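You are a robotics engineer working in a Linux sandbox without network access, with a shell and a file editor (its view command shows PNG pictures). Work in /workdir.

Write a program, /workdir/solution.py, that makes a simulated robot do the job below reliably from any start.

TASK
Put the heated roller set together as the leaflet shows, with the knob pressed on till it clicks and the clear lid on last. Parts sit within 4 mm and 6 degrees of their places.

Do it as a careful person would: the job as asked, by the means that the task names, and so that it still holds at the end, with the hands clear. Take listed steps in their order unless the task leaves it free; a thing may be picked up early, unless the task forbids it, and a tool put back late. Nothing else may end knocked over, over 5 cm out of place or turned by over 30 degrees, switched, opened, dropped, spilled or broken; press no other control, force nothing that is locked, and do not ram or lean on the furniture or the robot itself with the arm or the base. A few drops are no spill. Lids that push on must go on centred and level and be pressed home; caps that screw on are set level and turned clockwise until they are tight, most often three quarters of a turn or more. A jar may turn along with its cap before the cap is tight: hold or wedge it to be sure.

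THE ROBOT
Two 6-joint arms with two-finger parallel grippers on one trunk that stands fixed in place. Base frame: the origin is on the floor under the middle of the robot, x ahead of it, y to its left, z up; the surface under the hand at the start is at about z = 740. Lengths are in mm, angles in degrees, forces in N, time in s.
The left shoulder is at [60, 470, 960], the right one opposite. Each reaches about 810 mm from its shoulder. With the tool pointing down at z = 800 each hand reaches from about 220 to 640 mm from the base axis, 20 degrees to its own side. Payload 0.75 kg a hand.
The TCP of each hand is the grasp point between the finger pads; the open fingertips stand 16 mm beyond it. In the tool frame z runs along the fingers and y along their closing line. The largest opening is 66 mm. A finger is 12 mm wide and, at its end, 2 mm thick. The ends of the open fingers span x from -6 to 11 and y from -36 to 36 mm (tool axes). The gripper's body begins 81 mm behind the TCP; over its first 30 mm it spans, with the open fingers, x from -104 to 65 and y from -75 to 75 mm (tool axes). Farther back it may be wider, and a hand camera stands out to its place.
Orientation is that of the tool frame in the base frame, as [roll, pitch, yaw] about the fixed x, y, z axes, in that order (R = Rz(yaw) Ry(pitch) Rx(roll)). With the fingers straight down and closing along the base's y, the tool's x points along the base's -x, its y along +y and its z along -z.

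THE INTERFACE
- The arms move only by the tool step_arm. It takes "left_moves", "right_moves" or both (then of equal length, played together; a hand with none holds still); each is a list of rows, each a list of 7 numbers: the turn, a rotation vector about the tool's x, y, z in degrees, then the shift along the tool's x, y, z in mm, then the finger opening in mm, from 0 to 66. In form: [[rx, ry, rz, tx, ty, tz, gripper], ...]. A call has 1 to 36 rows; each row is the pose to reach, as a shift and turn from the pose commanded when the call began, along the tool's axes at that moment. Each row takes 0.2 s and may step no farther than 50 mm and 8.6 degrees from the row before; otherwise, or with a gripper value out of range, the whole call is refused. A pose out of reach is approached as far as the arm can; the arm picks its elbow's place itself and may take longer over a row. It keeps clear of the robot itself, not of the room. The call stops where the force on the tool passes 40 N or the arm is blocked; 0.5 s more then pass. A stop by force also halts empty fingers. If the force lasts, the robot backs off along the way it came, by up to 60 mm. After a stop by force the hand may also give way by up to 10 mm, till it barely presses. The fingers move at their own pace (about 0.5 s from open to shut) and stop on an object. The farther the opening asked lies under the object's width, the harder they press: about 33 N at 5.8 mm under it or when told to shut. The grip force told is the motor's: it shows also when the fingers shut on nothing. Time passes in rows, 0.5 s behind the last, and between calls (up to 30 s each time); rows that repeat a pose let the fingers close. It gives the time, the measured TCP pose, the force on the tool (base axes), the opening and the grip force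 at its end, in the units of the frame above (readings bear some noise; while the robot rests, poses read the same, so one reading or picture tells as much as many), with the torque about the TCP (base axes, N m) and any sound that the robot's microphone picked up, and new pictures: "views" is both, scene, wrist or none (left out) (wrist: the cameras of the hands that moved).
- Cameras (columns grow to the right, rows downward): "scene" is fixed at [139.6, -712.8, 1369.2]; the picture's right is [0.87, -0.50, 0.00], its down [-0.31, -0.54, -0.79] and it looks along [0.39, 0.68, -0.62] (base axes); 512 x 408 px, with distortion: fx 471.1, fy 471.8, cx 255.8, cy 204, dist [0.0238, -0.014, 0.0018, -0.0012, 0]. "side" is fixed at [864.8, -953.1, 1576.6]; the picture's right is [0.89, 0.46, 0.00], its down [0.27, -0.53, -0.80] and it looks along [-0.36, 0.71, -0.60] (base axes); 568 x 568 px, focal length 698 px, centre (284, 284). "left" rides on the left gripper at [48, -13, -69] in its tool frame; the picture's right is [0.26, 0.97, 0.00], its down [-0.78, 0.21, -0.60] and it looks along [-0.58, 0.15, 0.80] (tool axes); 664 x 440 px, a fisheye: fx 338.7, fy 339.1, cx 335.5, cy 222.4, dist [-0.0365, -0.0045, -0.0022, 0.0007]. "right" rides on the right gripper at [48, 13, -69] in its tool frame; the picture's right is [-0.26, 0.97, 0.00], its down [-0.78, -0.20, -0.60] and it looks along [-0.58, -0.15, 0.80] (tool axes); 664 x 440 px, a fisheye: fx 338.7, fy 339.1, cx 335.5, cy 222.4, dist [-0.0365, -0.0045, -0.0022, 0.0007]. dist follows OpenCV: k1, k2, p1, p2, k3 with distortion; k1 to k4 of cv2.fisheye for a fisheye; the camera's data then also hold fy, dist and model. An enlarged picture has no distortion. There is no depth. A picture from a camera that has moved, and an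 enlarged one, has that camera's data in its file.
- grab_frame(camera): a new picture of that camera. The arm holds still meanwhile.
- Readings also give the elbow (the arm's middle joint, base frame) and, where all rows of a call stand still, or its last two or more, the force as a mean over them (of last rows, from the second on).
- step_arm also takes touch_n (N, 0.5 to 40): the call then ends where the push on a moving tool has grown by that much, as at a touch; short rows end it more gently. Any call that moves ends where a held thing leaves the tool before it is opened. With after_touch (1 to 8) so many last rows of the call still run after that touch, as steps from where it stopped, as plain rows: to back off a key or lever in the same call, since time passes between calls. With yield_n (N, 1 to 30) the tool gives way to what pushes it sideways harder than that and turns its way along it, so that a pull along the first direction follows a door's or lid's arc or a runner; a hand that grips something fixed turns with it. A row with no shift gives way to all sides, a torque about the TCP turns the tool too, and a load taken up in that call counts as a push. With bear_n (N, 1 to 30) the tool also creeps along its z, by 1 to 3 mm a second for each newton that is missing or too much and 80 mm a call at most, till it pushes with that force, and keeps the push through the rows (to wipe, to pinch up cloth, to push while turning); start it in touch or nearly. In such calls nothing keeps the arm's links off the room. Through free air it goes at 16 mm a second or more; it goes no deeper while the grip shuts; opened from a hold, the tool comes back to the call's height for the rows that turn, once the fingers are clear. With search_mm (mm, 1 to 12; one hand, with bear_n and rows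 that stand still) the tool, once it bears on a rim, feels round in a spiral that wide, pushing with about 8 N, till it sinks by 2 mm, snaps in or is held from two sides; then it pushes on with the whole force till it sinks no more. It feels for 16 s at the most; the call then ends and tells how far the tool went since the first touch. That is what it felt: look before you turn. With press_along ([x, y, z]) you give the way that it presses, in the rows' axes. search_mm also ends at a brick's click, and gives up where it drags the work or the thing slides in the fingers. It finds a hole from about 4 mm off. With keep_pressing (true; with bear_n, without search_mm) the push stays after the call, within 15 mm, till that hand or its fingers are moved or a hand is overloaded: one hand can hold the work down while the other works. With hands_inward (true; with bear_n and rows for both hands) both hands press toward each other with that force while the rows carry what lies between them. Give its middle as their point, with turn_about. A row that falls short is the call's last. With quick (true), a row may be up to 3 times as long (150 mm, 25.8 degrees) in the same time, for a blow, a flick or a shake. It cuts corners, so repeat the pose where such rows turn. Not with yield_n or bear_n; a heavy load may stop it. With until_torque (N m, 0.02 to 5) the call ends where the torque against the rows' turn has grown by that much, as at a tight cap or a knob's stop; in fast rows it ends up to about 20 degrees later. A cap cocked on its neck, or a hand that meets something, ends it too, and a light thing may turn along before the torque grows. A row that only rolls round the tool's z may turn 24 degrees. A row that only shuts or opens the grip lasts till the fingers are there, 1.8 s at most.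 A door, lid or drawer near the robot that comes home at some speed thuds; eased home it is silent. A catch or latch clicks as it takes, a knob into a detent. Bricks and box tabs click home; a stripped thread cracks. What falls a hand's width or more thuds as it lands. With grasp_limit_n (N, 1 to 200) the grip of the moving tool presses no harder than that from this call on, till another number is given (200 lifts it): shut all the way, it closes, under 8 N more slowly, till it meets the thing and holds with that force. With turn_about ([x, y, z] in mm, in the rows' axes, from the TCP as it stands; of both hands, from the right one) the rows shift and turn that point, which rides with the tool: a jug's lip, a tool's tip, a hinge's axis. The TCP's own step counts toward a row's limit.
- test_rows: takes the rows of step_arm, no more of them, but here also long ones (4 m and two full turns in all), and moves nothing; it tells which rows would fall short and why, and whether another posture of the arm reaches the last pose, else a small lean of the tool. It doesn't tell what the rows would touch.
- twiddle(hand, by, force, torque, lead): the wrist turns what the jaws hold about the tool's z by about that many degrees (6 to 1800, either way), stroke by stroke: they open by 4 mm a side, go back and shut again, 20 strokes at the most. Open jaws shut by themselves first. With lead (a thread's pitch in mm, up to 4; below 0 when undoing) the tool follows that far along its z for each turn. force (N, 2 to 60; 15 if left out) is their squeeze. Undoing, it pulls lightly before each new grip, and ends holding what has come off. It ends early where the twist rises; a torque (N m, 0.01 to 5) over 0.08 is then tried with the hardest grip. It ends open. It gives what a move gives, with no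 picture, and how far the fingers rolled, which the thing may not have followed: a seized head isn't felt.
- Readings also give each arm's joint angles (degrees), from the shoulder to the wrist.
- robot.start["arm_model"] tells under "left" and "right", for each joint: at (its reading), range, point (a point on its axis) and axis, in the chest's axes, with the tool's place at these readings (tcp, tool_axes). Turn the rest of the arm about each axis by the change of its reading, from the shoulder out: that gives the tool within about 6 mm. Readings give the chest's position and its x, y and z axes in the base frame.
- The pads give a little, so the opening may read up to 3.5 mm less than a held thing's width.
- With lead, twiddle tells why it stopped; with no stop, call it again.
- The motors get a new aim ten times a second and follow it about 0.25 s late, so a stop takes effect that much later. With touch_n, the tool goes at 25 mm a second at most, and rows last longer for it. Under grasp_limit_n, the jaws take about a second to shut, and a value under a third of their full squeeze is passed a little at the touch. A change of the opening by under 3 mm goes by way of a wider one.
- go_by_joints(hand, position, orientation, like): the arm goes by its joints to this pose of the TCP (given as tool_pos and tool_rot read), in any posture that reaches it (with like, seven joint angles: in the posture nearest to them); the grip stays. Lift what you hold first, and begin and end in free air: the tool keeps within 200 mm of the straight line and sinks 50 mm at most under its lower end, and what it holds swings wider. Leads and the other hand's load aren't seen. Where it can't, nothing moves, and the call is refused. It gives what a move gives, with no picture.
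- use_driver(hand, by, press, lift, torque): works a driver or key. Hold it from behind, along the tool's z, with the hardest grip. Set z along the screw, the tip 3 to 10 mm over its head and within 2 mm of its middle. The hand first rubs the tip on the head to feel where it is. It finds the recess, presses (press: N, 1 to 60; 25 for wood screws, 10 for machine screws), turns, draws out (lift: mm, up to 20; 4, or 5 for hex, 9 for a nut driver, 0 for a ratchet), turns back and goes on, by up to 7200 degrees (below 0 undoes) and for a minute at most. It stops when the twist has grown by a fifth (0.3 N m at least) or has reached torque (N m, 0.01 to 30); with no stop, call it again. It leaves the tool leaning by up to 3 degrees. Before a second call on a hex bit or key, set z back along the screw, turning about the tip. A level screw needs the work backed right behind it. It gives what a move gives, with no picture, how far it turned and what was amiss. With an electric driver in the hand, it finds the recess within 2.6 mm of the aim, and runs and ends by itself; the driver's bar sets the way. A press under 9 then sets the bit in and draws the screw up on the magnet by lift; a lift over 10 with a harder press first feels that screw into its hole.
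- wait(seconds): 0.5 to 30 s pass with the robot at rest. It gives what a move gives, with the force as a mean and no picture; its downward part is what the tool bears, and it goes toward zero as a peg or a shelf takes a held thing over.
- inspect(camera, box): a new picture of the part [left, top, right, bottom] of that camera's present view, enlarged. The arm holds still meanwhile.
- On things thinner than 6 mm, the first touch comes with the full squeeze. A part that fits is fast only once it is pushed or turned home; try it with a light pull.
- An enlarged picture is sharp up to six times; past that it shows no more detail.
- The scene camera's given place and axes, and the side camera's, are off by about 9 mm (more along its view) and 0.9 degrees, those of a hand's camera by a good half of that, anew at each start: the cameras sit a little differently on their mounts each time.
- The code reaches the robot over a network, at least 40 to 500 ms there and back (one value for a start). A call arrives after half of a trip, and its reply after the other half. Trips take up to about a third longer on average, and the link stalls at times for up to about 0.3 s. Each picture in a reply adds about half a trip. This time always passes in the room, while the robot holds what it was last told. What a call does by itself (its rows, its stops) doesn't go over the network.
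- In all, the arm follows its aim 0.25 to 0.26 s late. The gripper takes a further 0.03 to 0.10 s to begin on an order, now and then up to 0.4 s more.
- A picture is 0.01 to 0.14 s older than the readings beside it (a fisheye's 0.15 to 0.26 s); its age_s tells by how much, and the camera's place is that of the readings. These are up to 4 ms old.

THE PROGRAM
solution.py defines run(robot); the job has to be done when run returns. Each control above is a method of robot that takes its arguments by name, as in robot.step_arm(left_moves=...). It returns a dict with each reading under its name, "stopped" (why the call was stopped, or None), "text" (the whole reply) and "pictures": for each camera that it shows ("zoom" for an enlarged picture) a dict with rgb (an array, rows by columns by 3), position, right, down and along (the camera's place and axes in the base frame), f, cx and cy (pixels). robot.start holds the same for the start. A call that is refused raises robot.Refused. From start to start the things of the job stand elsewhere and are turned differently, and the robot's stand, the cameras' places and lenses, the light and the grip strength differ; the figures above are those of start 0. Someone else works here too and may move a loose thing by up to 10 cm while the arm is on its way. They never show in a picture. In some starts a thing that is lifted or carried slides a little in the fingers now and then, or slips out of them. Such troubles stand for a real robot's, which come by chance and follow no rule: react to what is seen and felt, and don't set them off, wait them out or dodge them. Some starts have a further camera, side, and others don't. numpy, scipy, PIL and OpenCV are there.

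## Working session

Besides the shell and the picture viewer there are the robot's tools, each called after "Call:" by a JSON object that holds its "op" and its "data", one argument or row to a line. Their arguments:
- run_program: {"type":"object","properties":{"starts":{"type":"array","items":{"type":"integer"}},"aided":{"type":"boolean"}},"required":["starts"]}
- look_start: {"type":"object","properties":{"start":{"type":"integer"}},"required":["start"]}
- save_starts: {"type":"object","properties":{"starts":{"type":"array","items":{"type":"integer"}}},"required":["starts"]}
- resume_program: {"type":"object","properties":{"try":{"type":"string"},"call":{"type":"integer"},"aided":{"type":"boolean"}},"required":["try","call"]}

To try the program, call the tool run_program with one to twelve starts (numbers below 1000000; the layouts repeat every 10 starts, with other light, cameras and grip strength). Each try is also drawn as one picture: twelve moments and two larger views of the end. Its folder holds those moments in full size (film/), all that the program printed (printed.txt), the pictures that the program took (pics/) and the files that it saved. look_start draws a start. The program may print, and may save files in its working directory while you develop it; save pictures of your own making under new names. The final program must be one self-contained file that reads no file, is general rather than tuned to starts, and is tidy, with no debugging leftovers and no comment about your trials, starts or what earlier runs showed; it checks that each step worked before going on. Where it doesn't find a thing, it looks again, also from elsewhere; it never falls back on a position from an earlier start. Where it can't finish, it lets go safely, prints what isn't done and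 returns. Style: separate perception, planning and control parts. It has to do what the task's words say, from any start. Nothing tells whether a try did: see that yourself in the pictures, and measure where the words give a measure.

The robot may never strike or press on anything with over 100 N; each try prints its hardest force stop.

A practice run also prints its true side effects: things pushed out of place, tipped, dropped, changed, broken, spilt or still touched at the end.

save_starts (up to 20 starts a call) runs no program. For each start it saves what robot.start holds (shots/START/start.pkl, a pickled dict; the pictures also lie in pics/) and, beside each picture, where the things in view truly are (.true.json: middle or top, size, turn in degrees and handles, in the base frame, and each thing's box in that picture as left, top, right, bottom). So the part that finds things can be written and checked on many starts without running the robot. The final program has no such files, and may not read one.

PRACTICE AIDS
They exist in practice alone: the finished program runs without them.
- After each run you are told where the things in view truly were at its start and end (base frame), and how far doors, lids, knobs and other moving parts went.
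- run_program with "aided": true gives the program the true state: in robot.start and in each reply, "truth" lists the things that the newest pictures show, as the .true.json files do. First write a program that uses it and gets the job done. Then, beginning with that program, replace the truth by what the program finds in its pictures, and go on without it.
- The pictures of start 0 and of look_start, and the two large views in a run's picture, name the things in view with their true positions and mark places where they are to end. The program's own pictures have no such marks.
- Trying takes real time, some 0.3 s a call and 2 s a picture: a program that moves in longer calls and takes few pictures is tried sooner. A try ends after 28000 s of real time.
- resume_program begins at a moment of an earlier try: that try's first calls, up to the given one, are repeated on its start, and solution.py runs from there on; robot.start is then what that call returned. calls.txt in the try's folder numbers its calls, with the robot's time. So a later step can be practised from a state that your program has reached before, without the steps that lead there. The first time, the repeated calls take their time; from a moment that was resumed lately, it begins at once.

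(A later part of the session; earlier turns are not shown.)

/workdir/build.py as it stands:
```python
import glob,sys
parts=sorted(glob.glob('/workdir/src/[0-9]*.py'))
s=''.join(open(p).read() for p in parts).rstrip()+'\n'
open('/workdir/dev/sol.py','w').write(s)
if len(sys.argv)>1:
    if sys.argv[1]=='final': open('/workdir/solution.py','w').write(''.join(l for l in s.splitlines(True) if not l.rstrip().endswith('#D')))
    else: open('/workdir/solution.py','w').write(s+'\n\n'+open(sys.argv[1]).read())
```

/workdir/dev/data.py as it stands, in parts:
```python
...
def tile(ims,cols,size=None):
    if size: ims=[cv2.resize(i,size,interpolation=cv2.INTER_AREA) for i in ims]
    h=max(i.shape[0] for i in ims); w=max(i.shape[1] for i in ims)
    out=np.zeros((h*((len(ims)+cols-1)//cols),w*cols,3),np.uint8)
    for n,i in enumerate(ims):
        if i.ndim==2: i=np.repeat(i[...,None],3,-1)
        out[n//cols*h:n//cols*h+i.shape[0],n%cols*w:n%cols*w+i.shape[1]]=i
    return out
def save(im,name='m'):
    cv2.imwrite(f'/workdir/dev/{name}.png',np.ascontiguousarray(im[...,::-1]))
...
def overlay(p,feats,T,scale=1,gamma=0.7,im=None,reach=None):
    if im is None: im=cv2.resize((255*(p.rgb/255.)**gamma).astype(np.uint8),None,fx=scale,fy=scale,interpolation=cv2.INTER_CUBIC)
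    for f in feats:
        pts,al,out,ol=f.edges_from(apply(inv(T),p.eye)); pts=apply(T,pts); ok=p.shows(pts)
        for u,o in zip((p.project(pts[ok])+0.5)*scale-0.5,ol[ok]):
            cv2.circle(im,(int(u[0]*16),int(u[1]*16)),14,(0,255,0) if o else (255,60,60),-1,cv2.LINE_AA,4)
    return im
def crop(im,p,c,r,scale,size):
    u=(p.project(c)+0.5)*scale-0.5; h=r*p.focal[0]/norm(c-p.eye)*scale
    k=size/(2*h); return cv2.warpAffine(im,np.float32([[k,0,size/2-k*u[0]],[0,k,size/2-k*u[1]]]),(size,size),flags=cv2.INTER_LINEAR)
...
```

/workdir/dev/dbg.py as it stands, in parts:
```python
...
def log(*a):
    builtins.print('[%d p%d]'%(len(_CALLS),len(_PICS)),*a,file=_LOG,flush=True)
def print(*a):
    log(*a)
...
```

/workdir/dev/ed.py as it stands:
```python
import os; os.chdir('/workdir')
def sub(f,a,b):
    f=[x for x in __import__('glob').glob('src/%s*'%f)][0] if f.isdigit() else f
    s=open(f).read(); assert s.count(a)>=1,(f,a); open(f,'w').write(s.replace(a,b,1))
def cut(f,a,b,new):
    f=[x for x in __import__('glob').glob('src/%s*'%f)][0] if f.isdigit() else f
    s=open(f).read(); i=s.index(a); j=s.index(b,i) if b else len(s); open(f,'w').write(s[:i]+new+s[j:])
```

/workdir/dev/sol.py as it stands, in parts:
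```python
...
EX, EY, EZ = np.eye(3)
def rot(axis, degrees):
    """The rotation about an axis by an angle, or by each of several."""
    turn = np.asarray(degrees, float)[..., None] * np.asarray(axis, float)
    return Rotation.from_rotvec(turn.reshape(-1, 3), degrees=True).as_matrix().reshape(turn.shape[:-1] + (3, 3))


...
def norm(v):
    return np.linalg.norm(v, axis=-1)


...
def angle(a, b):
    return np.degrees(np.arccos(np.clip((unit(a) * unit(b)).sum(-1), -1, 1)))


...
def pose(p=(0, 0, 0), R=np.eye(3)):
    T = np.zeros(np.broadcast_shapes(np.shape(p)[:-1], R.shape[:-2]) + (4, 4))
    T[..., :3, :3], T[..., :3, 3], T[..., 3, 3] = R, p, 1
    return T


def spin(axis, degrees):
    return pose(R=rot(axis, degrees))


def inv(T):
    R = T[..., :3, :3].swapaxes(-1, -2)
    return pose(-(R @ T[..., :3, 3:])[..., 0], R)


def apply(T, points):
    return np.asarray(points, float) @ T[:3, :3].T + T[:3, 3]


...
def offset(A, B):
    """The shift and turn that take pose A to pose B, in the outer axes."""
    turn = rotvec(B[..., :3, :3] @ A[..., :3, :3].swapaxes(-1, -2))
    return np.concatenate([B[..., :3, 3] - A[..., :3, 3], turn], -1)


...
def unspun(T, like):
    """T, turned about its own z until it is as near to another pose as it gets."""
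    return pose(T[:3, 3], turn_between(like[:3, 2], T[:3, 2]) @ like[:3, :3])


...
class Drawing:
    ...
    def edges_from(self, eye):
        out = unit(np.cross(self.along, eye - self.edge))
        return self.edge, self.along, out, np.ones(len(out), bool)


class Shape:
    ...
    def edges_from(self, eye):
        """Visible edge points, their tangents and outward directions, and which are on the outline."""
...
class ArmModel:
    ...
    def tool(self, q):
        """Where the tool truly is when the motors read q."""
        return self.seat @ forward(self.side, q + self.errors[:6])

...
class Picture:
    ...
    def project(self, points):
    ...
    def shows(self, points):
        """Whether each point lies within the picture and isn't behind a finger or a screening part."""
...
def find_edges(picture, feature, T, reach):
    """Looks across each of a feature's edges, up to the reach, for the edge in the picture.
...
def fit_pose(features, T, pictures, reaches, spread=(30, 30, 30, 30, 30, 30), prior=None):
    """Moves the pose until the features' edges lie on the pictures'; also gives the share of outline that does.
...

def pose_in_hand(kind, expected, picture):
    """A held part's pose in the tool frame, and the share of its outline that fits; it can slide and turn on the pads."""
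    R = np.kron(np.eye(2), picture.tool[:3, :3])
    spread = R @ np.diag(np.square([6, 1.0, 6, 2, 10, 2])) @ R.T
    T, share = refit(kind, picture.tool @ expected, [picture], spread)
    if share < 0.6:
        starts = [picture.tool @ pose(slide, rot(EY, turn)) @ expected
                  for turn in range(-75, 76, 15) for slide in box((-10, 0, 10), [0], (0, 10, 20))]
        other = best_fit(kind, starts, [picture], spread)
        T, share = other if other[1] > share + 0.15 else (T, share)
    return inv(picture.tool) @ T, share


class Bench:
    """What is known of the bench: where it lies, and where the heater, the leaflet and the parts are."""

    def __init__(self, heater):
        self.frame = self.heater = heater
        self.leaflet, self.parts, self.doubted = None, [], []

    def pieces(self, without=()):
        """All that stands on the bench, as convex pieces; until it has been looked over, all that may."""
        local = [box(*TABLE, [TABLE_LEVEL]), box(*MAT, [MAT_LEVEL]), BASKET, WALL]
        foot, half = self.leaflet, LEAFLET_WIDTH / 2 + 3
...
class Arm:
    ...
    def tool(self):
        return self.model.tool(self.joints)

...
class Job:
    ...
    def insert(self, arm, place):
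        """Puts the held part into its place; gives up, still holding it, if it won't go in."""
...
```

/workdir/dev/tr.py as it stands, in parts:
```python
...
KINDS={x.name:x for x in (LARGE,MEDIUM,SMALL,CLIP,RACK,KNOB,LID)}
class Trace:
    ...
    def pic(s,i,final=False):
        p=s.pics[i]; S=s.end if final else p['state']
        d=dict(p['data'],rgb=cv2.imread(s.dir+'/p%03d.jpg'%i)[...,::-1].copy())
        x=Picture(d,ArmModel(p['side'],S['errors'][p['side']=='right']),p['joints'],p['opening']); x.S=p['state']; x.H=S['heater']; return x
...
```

```bash
cd /workdir; for s in 30 31; do echo "== $s"; grep -B7 -A3 -E "SETBACK" runs/020_start$s/log.txt | cut -c1-150; done; cat > dev/stat.py <<'EOF'
import sys,glob,re,numpy as np
np.set_printoptions(suppress=True,precision=2,linewidth=200)
for d in sorted(glob.glob('/workdir/runs/%03d_start*'%int(sys.argv[1]))):
    L=open(d+'/log.txt').read().split('\n')
    num=lambda l:[float(x) for x in re.findall(r'-?\d+\.\d*',l.split(']',1)[1])]
    al=np.array([num(l) for l in L if re.search(r'  all \d',l)]); le=np.array([num(l) for l in L if '  left [' in l]); ho=np.array([num(l) for l in L if '  hold ' in l])
    pk=np.array([num(l)[-1] for l in L if '] pick ' in l])
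    c=lambda s:sum(s in l for l in L)
    print(d.split('start')[1],'all',al[:,:3].max(0) if len(al) else '',al[:,3].min() if len(al) else '','left',le[:,:3].max(0),le[:,3].min(),'again',c('again'),'pick',len(pk),np.sort(pk)[:2],'hold',ho[:,6].min(),'slides',int(((np.linalg.norm(ho[:,:3],axis=1)>5)|(np.linalg.norm(ho[:,3:6],axis=1)>8)).sum()),'wig',c('WIGGLE'),'unseen',c('not seen'),'exam',c('examined'),'stock',c('stock'))
EOF
python3 dev/stat.py 20 2>&1 | tail -12
```

```text
== 30
[165 p51]   heater [ 0.3  0.5  0.2  0.  -0.  -0.1]
[165 p51]   left [0.5 0.  0.6] 0.72
[165 p51] plan 0 medium roller at [ 636 -240  777] 9.0 via
[168 p52] pick medium roller at [ 636 -240  777] right lean 21 [ 0.   0.3 -0.3 -0.  -0.3  0. ] 0.95
[174 p52]   width 30.4 [ 0.1 -0.6  0.1  0.   0.  -0.2]
[176 p53]   hold [-0.3 -0.5 -1.  -0.3 -0.6  0.1] 0.97 w 30.4
[178 p53] TEXT stopped in row 1 (right hand): the held thing left the tool; the commanded pose is now the measured one
[178 p53] SETBACK: 0 stopped in row 1 (right hand): the held thing left the tool; the commanded pose is now the measured one
[205 p65] stock lid at [542 384 799] t0 0.80; large roller at [ 726 -192  756] t90 0.75; medium roller at [317 186 770] t0 0.84; medium roller at [386
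[205 p65] plan 0 large roller at [ 726 -192  756] 6.3 via
[208 p66] pick large roller at [ 726 -192  756] right lean 36 [-1.7  0.3  1.  -0.1 -0.5  0.4] 0.95
--
[216 p67]   hold [ 0.7  0.3  0.2  0.2 -0.8 -0.3] 0.98 w 35.5
[218 p68]   hold [ 1.  -0.1  2.5 -0.1 -1.3  0.2] 0.86 w 35.5
[219 p68]   over [ 1.2  0.2 -1.2  0.1 -0.   0.1] 47.0
[220 p68]   at 0 [ 1.2  0.4  0.1 -0.  -0.2 -0.1]
[222 p68] plan 0 large roller at [384 177 778] 0.2 direct
[225 p69] pick large roller at [384 177 778] left lean 30 [-2.   1.9 -0.1 -0.2 -0.4  0. ] 0.00
[234 p75] examined large roller at [384 177 778] [-15.   -0.8  -9.9  70.8 -41.9 -53.7] t101 0.04
[234 p75] SETBACK: 0 the large roller at [369 176 768] isn't as it seemed
[261 p87] stock lid at [541 384 798] t0 0.84; large roller at [422 256 779] t1 0.81; medium roller at [387 -19 780] t4 0.96; medium roller at [315 186
[261 p87] plan 0 large roller at [422 256 779] 0.2 direct
[264 p88] pick large roller at [422 256 779] left lean 30 [-0.4 -0.8  0.1  0.   1.1  0. ] 0.98
== 31
[83 p36]   at 43 [ 0.4 -0.2 44.  -0.1 -0.2 -0. ]
[84 p36]   at 0 [-0.3 -0.1  0.9 -0.1  0.   0.1]
[87 p37]   heater [-0.4  0.7 -0.   0.   0.  -0.1]
[87 p37]   left [0.4 0.  0. ] 0.91
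[87 p37] plan 2 large roller at [ 363 -304  779] 3.6 via
[89 p38] pick large roller at [ 363 -304  779] right lean 1 [-0.2 -0.3  0.  -0.7 -0.1  0. ] 0.01
[98 p44] examined large roller at [ 363 -304  779] [ 18.5  15.1  -9.8  11.9 116.4 121.2] t88 0.07
[98 p44] SETBACK: 2 the large roller at [ 382 -289  769] isn't as it seemed
[123 p56] stock lid at [548 374 799] t0 0.90; large roller at [ 597 -102  778] t1 0.92; large roller at [ 723 -200  756] t91 0.78; large roller at [ 3
[123 p56] plan 2 large roller at [ 394 -256  778] 3.6 via
[126 p57] pick large roller at [ 394 -256  778] right lean 1 [ 0.  -0.4  1.2 -0.  -0.7  0. ] 0.84
20 all [1.8 0.9 4.6] 0.59 left [1.5 1.5 2.3] 0.61 again 1 pick 27 [0.78 0.79] hold 0.73 slides 0 wig 1 unseen 5 exam 1 stock 0
25 all [2.  2.6 3.9] 0.59 left [1.5 1.2 2.4] 0.6 again 1 pick 27 [0.77 0.79] hold 0.62 slides 1 wig 4 unseen 7 exam 1 stock 0
30 all [2.8 1.9 4.8] 0.62 left [2.1 1.7 2.9] 0.65 again 2 pick 26 [0.   0.72] hold 0.67 slides 3 wig 10 unseen 4 exam 2 stock 2
31 all [2.7 2.8 3.5] 0.64 left [1.8 1.3 3. ] 0.55 again 2 pick 24 [0.01 0.81] hold 0.71 slides 1 wig 4 unseen 6 exam 2 stock 1
32 all [2.1 1.3 3. ] 0.42 left [2.3 1.4 3.3] 0.71 again 1 pick 24 [0.79 0.8 ] hold 0.58 slides 0 wig 5 unseen 6 exam 1 stock 0
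33 all [2.3 3.7 2.9] 0.45 left [2.  1.5 2.4] 0.65 again 2 pick 23 [0.74 0.79] hold 0.68 slides 0 wig 3 unseen 3 exam 1 stock 0
34 all [1.9 0.7 3.8] 0.45 left [1.7 1.6 3.2] 0.6 again 0 pick 28 [0.69 0.77] hold 0.55 slides 6 wig 13 unseen 7 exam 2 stock 0
35 all [1.8 2.2 4.3] 0.42 left [1.8 1.5 3.1] 0.65 again 1 pick 27 [0.72 0.8 ] hold 0.73 slides 0 wig 9 unseen 8 exam 1 stock 0
```

```bash
cd /workdir && python3 - <<'EOF'
import re,glob,numpy as np
for d in sorted(glob.glob('runs/020_start*')):
    L=open(d+'/log.txt').read().split('\n'); last=''
    for i,l in enumerate(L):
        if '] pick ' in l: last=l.split('] pick ')[1][:12]+' '+re.search(r'lean \d+',l).group(0)
        if '  hold ' in l:
            v=[float(x) for x in re.findall(r'-?\d+\.\d*',l.split(']',1)[1])]
            if np.linalg.norm(v[:3])>5 or np.linalg.norm(v[3:6])>8 or v[6]<0.65: print(d[-2:],last,l)
        if 'again' in l: print(d[-2:],L[i-1],'|',l.split(']',1)[1])
EOF
```

```text
20 [527 p129]   all 5 [1.4 0.7 4.6] 0.66 |    all again [1.2 0.2 0.4] 0.71
25 clip at [439 lean 52 [535 p117]   hold [-0.8 -0.3  1.4 -0.5  0.5  0.1] 0.62 w 17.3
25 [583 p130]   all 10 [2.  2.6 3.9] 0.87 |    all again [1.  0.1 0.5] 0.84
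25 lid at [624  lean 22 [605 p139]   hold [ 2.7 -0.1  4.9  0.1  0.1 -0.1] 0.92 w 13.6
30 large roller lean 30 [272 p89]   hold [13.3 -1.4 23.   0.7 -0.7  0.3] 0.95 w 35.1
30 small roller lean 45 [401 p112]   hold [-1.6 -0.6  5.9 -0.9  7.3  0.9] 0.82 w 24.1
30 [661 p161]   all 2 [2.  0.4 4.5] 0.62 |    all again [0.2 0.2 1.1] 0.63
30 [671 p167]   all 10 [2.8 1.9 4.8] 0.85 |    all again [2.3 1.5 0.5] 0.95
30 lid at [541  lean 30 [696 p176]   hold [ 5.7  0.   5.8 -0.1  2.6  0.2] 0.75 w 13.7
31 medium rolle lean 51 [251 p80]   hold [13.9  0.1  8.5 -0.5 -0.6  0.6] 0.78 w 28.8
31 [479 p123]   left [0.9 0.4 0.3] 0.55 |    left again [1.6 1.2 1. ] 0.91
31 [570 p149]   all 10 [2.7 2.8 0.9] 0.85 |    all again [1.6 0.2 0.6] 0.82
32 clip at [351 lean 51 [471 p106]   hold [-0.1 -0.2  0.1 -0.5  1.2  0.1] 0.58 w 17.6
32 [556 p127]   all 7 [1.3 0.8 3. ] 0.42 |    all again [1.3 0.5 2. ] 0.78
33 [544 p125]   all 4 [1.8 0.7 2.9] 0.45 |    all again [1.2 0.8 1.7] 0.59
33 [553 p131]   all 10 [1.7 3.7 0.7] 0.83 |    all again [1.8 1.2 1.5] 0.89
34 large roller lean 45 [119 p43]   hold [ 8.7  0.   9.2  0.1  3.4 -0. ] 0.81 w 36.5
34 large roller lean 45 [121 p44]   hold [ 0.7 -0.2 -0.8  0.2  0.5 -0.2] 0.62 w 36.5
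34 medium rolle lean 12 [293 p76]   hold [ 2.3 -0.5  8.7  1.3 -0.3 -0.3] 0.89 w 29.1
34 clip at [ 31 lean 27 [437 p103]   hold [-0.8  1.2  1.4  0.2  0.4  0.9] 0.62 w 17.4
34 clip at [ 31 lean 27 [440 p104]   hold [-1.8 -0.2  7.4 -0.5 14.1  0.2] 0.74 w 17.4
34 clip at [ 31 lean 27 [442 p105]   hold [ 0.2  7.6  1.4  0.6 11.7  0.2] 0.55 w 17.4
34 clip at [ 31 lean 27 [444 p106]   hold [-0.1 -0.1  0.6  0.3  0.8  0.1] 0.58 w 17.4
34 clip at [ 31 lean 27 [460 p107]   hold [-3.4  7.1 -1.  -0.9 -3.1 -0.3] 0.86 w 17.4
34 clip at [306 lean 26 [506 p115]   hold [ 0.5 -0.2 -0.5  0.4 -0.  -0. ] 0.59 w 17.4
34 lid at [404  lean 49 [625 p148]   hold [ 4.7  0.8  5.5 -0.4 -0.4  0.2] 0.76 w 13.6
35 [595 p132]   all 7 [0.7 0.5 3.3] 0.42 |    all again [1.1 0.3 0.1] 0.72
```

```bash
cd /workdir && grep -A24 "^\[4[23][0-9] p102\] pick" runs/020_start34/log.txt | cut -c1-140; cd dev; cat > tr2.py <<'EOF'
from tr import *
# overlays with the state after the picture
a=sys.argv[1:]; t=Trace(int(a[0]),a[1]); ims=[]
for i in map(int,a[2:]):
    p=t.pic(i); S=t.pics[i+1]['state']; im=overlay(p,[],np.eye(4),1)
    if S['held'] is not None: n=S['parts'][S['held']][0]; im=overlay(p,KINDS[n].features,p.tool@S['in_hand'],1,im=im)
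    im=np.ascontiguousarray(im[:330,110:555]); cv2.putText(im,str(i),(5,20),0,0.7,(255,255,0),2); ims.append(im)
save(tile(ims,3))
EOF
OMP_NUM_THREADS=1 python3 tr2.py 20 34 102 103 104 105 106 107
```

```text
[428 p102] pick clip at [ 312 -113  751] right lean 27 [-1.1 -0.  -1.3 -0.2 -0.6  0.9] 0.83
[435 p102]   width 17.4 [ 0.6  1.4 -0.4  0.2 -0.   0. ]
[437 p103]   hold [-0.8  1.2  1.4  0.2  0.4  0.9] 0.62 w 17.4
[440 p104]   hold [-1.8 -0.2  7.4 -0.5 14.1  0.2] 0.74 w 17.4
[440 p104]   heater [-0.3  0.3 -0.3 -0.   0.  -0. ]
[442 p105]   hold [ 0.2  7.6  1.4  0.6 11.7  0.2] 0.55 w 17.4
[442 p105]   heater [-0.  -0.1 -0.3 -0.1  0.   0. ]
[444 p106]   hold [-0.1 -0.1  0.6  0.3  0.8  0.1] 0.58 w 17.4
[444 p106]   heater [-0.3 -0.5 -0.3 -0.   0.   0.2]
[450 p106]   over [ 0.9  0.8 -1.3 -0.  -0.2  0.3] 15.0
[451 p106]   at 14 [ 1.7  1.6 18.9  0.2 -0.3  0.1]
[452 p106]   WIGGLE [ 0.4 -0.5 16.5  0.1 -0.4 -0.1]
[453 p106]   at 0 [ 3.1  2.2 12.2  0.3 -1.4  0.1]
[454 p106]   WIGGLE [ 1.3  2.6 12.   0.4 -0.9  0.3]
[455 p106]   WIGGLE [ 1.6  3.  11.7  0.5 -0.8  0.2]
[455 p106]   JAM 11.7
[460 p107]   hold [-3.4  7.1 -1.  -0.9 -3.1 -0.3] 0.86 w 17.4
[461 p107]   over [-0.   0.2  1.2  0.2 -0.1  0.3] 73.0
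[462 p107]   at 0 [ 1.8  1.   2.2  0.3 -0.3 -0.4]
[463 p107]   at -3 [ 0.1  0.1 -1.3  0.2 -0.1  0.1]
[465 p107] plan 12 clip at [388   8 766] 1.0 direct
[468 p108] pick clip at [388   8 766] right lean 51 [ -2.8 -17.2   0.1  -1.4  -0.6   5.8] 0.89
[468 p108] plan 12 clip at [385  -9 766] 1.0 direct
[470 p109] pick clip at [385  -9 766] right lean 50 [ 0.2 -0.4 -0.1  0.  -0.3 -0.6] 0.92
[478 p109]   width 17.4 [-0.1  1.4  0.8  0.   0.  -0.2]
```

View /workdir/dev/m.png

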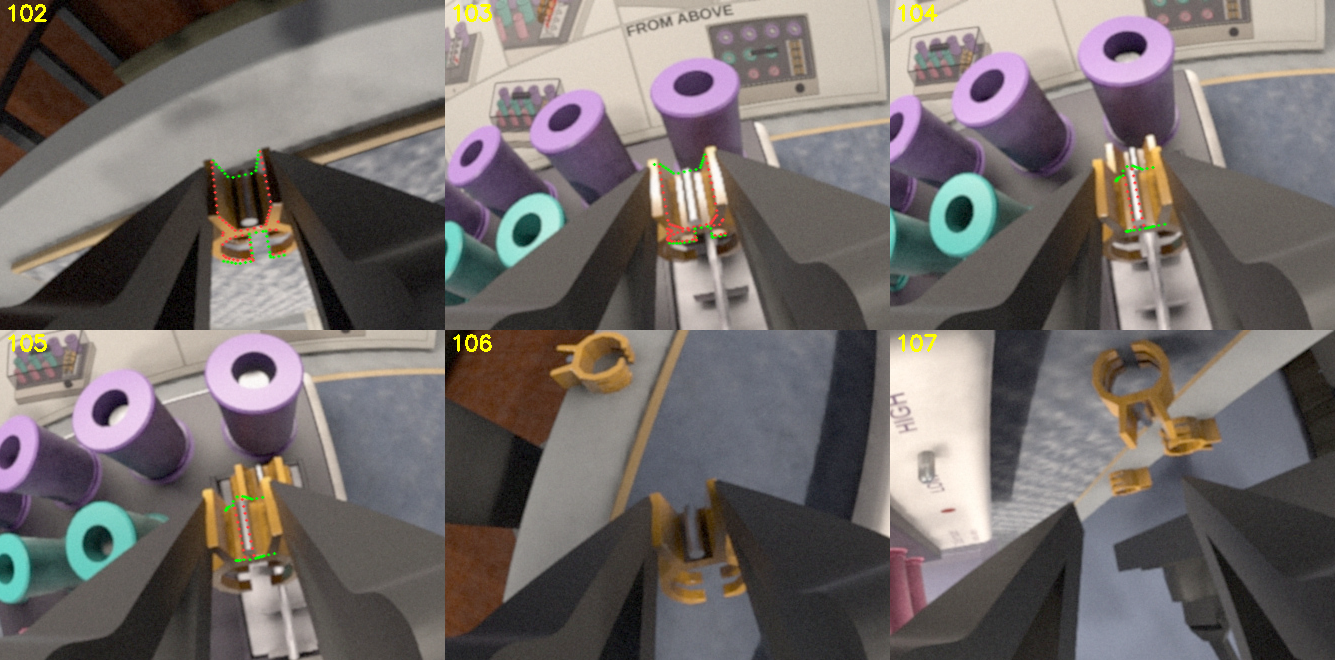

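```bash
cd /workdir && cat > /tmp/e4.py <<'EOF'
import sys; sys.path.insert(0,'/workdir/dev')
from ed import *
cut('50','def pose_in_hand(','class Bench','''def pose_in_hand(kind, expected, picture):
    """A held part's pose in the tool frame, and the share of its outline that fits; it can slide and turn on the pads."""
    R = np.kron(np.eye(2), picture.tool[:3, :3])
    spread = R @ np.diag(np.square([6, 1.0, 6, 2, 10, 2])) @ R.T

    def in_view(T):
        return picture.shows(apply(T, kind.shape.edges_from(apply(inv(T), picture.eye))[0])).sum()

    def fit(start, reaches):
        T, share = fit_pose(kind.features, start, [picture], reaches, spread)
        return unspun(T, start) if kind.round else T, share * min(1, 1.15 * in_view(T) / max(1, in_view(picture.tool @ expected)))

    T, share = fit(picture.tool @ expected, (6, 4, 3, 2, 1.5, 1.5))
    if share < 0.75:
        down = -picture.tool[2, :3] * (1, 0, 1)
        starts = [pose(slide * down, rot(EY, turn)) for slide in range(0, 36, 5) for turn in (-16, 0, 16)] + list(spin(EY, [-64, -48, -32, 32, 48, 64]))
        rough = sorted((fit(picture.tool @ start @ expected, (6, 4, 3)) for start in starts), key=lambda found: -found[1])
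        other = max((fit(start, (3, 2, 1.5, 1.5)) for start, _ in rough[:4]), key=lambda found: found[1])
        T, share = other if other[1] > share + 0.15 else (T, share)
    return inv(picture.tool) @ T, share


''')
EOF
python3 /tmp/e4.py && python3 build.py && cd dev && cat > h1.py <<'EOF'
from tr import *
import re
out=[]
for d in sorted(sum([glob.glob('/workdir/runs/%03d_start*'%int(r)) for r in sys.argv[2:]],[]))[int(sys.argv[1])::2]:
    n,k=map(int,re.findall(r'(\d+)_start(\d+)',d)[0]); t=Trace(n,k); cur=None
    for i,p in enumerate(t.pics[:-1]):
        S=p['state']
        if S['held'] is None: cur=None; continue
        K=KINDS[S['parts'][S['held']][0]]
        if cur is None: cur=S['in_hand']
        P=t.pic(i); T,sh=pose_in_hand(K,cur,P); o=offset(cur,T); was=t.pics[i+1]['state']['in_hand']; dd=offset(was,T)
        if K.round: dd[3:]=[angle(was[:3,2],T[:3,2]),0,0]
        if norm(o[:3])>4 or norm(o[3:])>6 or sh<0.55 or norm(dd[:3])>1.5 or norm(dd[3:])>2.5: print(n,k,i,K.name[:5],o.round(1),'%.2f'%sh,'diff %.1f %.1f'%(norm(dd[:3]),norm(dd[3:])),flush=True)
        if sh>0.45: cur=T
EOF
(OMP_NUM_THREADS=1 python3 h1.py 0 19 20 > /tmp/a.txt 2>&1 & OMP_NUM_THREADS=1 python3 h1.py 1 19 20 > /tmp/b.txt 2>&1; wait; cat /tmp/a.txt /tmp/b.txt)
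```

```text
19 21 58 large [-0.4  1.1 -0.2  0.3  0.1  0.3] 0.94 diff 1.7 3.4
19 21 87 small [-2.5 -1.4  3.1 -0.1 -2.8 -0.1] 0.89 diff 0.0 0.1
19 21 88 small [ 1.2 -0.8 -2.5 -0.2  2.8 -0.6] 0.65 diff 6.5 3.4
19 21 89 small [ 1.1 -0.2 -1.2 -0.1  0.9 -0.2] 0.74 diff 6.3 3.7
19 28 68 mediu [-2.   0.1  0.2  0.2  6.  -0.2] 0.86 diff 0.3 0.2
20 20 77 small [-2.  -0.2 -0.3 -0.2  6.6  0.2] 0.96 diff 0.0 0.1
20 30 88 large [13.2 -1.4 23.2  0.3 -0.7 -0.3] 0.93 diff 0.2 0.0
20 30 111 small [-1.6 -0.5  5.8 -0.9  7.2  0.9] 0.80 diff 0.1 0.1
20 30 112 small [-0.5 -0.1 -3.8 -0.5  2.8  0.6] 0.67 diff 2.3 2.3
20 30 128 clip [ 0.   0.  -0.8  0.9 -8.  -0.5] 0.90 diff 0.0 0.1
20 30 175 lid [ 5.7  0.   5.8 -0.1  2.6  0.2] 0.75 diff 0.0 0.0
20 32 98 clip [ 1.3  1.5 10.1 -3.6 -5.7  1.8] 0.52 diff 9.4 2.4
20 32 99 clip [ 0.7  0.4 -9.9 -1.4  4.   2.7] 0.84 diff 0.6 0.9
20 34 39 large [ 1.   0.1  4.6 -0.2  2.9  0. ] 0.88 diff 0.0 0.0
20 34 42 large [ 9.8 -0.1  9.3 -0.5 -1.2  0.5] 0.79 diff 1.1 4.8
20 34 43 large [ 0.4 -0.  -0.3  0.   0.4 -0. ] 0.76 diff 1.0 4.9
20 34 75 mediu [ 2.2 -0.5  8.9  1.3 -0.1 -0.3] 0.87 diff 0.1 0.1
20 34 79 small [-2.  -0.3  0.4  0.8  6.5 -0.7] 0.96 diff 0.0 0.0
20 34 88 small [ 0.4 -0.1 -0.3  0.   0.3 -0. ] 0.97 diff 1.8 6.1
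20 34 102 clip [-0.9  1.1  1.5  0.2  0.4  0.8] 0.51 diff 0.1 0.1
20 34 103 clip [-1.   0.   6.2 -0.8 14.5  0.3] 0.76 diff 1.4 0.5
20 34 104 clip [  1.3   0.2  -6.5   0.3 -13.6   0.2] 0.56 diff 11.8 24.9
20 34 105 clip [-5.9 -0.2 13.9  0.9 24.   1. ] 0.56 diff 9.3 1.9
20 34 106 clip [-1.6  0.7 -2.4  0.1 -1.3  0.8] 0.65 diff 14.1 2.2
20 34 147 lid [ 4.5  1.   5.8 -0.3 -0.3  0.1] 0.69 diff 0.4 0.1
19 24 38 large [-0.1  1.4  7.7 -0.8  2.   0. ] 0.66 diff 4.9 2.2
19 24 39 large [ 0.2 -0.2  4.9  0.1 -2.3  0. ] 0.91 diff 0.1 0.0
19 24 48 large [-1.9  0.4 -0.7  0.5  6.4 -0.4] 0.83 diff 0.1 0.3
19 24 69 mediu [-0.5  0.5 19.2 -0.1  1.4  0. ] 0.87 diff 0.1 0.0
19 24 76 mediu [ 0.1  0.1  4.6 -0.2 -0.5  0. ] 0.93 diff 0.0 0.1
19 24 83 small [-1.4 -0.2  0.2  0.5  6.9 -0.4] 0.96 diff 0.1 0.0
19 24 98 rack [-1.  -0.7  1.6  0.8 -0.8 -0.2] 0.83 diff 5.2 0.9
19 24 99 rack [ 5.8  0.2 -2.2 -0.6  2.4  0.1] 0.92 diff 0.2 0.2
19 27 55 large [-0.3  0.1  0.6  0.3  2.2 -0.3] 0.86 diff 0.6 3.1
19 27 63 large [ 0.6  0.2 -0.3 -0.2  3.2  0.2] 0.70 diff 1.5 2.6
19 27 97 small [-1.4 -0.3  0.2 -0.6  7.3  0.5] 0.95 diff 0.0 0.0
19 27 110 rack [-5.5 -0.4  2.1 -0.3 -0.8  0. ] 0.76 diff 0.0 0.0
19 29 34 large [-2.4  0.3  3.5 -0.   1.1  0. ] 0.65 diff 0.1 0.1
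19 29 60 large [-0.4 -1.1 22.9  1.3  0.2 -0. ] 0.76 diff 11.4 1.6
19 29 139 clip [  1.   -1.1   7.7   3.  -11.6  -0.5] 0.57 diff 7.1 8.9
19 29 140 clip [-0.1 -0.2 -2.3  1.   2.4 -0.8] 0.57 diff 5.2 2.0
19 29 141 clip [ 0.3 -0.5 -4.6  0.3  1.1 -1.8] 0.82 diff 0.2 0.4
20 25 60 mediu [-2.  -0.2 -0.6  1.   6.8 -0.8] 0.92 diff 0.1 0.2
20 25 65 mediu [-0.8  0.  -1.1 -0.7  6.   0.5] 0.87 diff 0.1 0.3
20 25 72 small [-2.   0.3 -0.3  0.9  6.9 -0.7] 0.87 diff 0.1 0.1
20 25 138 lid [ 2.7 -0.1  4.9  0.1  0.1 -0.1] 0.92 diff 0.0 0.0
20 31 79 mediu [15.3  0.   9.8  0.2 -7.  -0.1] 0.98 diff 2.0 6.1
20 31 80 mediu [ 0.2 -0.  -0.1 -0.1 -0.3  0.1] 0.96 diff 1.9 5.8
20 33 75 small [-1.2 -0.2  0.3 -0.6  7.   0.5] 0.95 diff 0.1 0.1
20 33 91 rack [ 4.2 -1.4 -0.6 -0.1 -0.2 -0.8] 0.95 diff 0.0 0.0
```

```bash
cd /workdir/dev && cat > tr3.py <<'EOF'
from tr import *
ims=[]
for a in sys.argv[1:]:
    n,k,i,j=map(int,a.split('/')); t=Trace(n,k); p=t.pic(i); S=t.pics[j]['state']; K=KINDS[S['parts'][S['held']][0]]
    T,sh=fit_pose(K.features,p.tool@S['in_hand'],[p],(2,1.5),(.5,.5,.5,1,1,1))
    sc=3; im=overlay(p,[],np.eye(4),sc)
    pts,out,miss,st,blur,ol=find_edges(p,K.shape,T,1.5); ok=st*(np.abs(miss)<2.5*blur)
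    for u,o,g in zip((p.project(pts)+.5)*sc-.5,ol,ok): cv2.circle(im,(int(u[0]),int(u[1])),3 if o else 2,(0,255,0) if g>0.5 else (255,0,0),-1)
    im=crop(im,p,T[:3,3],max(32,K.radius*1.1),sc,440); cv2.putText(im,'%s %.2f all %.2f n%d/%d'%(a,sh,ok.mean(),ol.sum(),len(ol)),(5,20),0,0.5,(255,255,0),2); ims.append(im)
save(tile(ims,3))
EOF
OMP_NUM_THREADS=1 python3 tr3.py 20/32/98/100 19/29/139/142 20/34/103/102 20/34/105/102 19/21/88/88 19/24/38/40
```

```text
Traceback (most recent call last):
  File "/workdir/dev/tr3.py", line 4, in <module>
    n,k,i,j=map(int,a.split('/')); t=Trace(n,k); p=t.pic(i); S=t.pics[j]['state']; K=KINDS[S['parts'][S['held']][0]]
                                                                                           ~~~~~~~~~~^^^^^^^^^^^
TypeError: list indices must be integers or slices, not NoneType
```

View /workdir/dev/m.png

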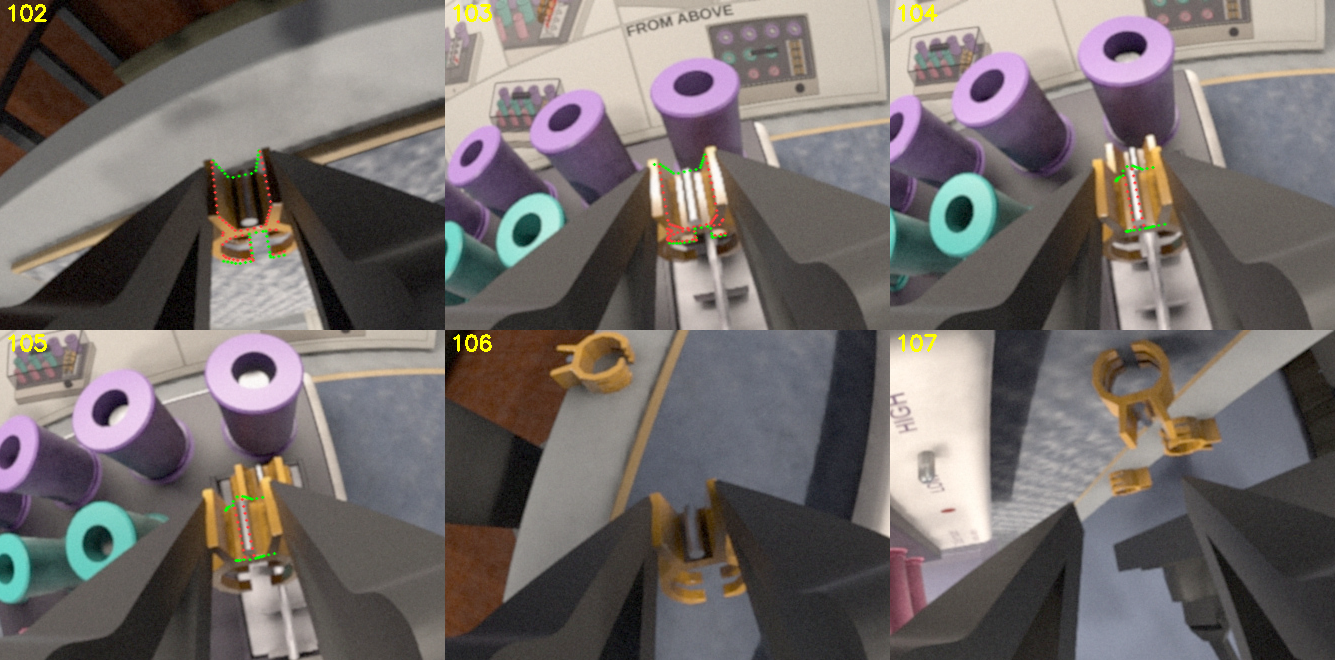

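```bash
cd /workdir/dev && sed -i "s/K=KINDS\[S\['parts'\]\[S\['held'\]\]\[0\]\]/K=KINDS[p.S['parts'][p.S['held']][0]]/" tr3.py && OMP_NUM_THREADS=1 python3 tr3.py 20/32/98/100 19/29/139/142 20/34/103/102 20/34/105/102 19/21/88/88 19/24/38/40
```

```text
(no output)
```

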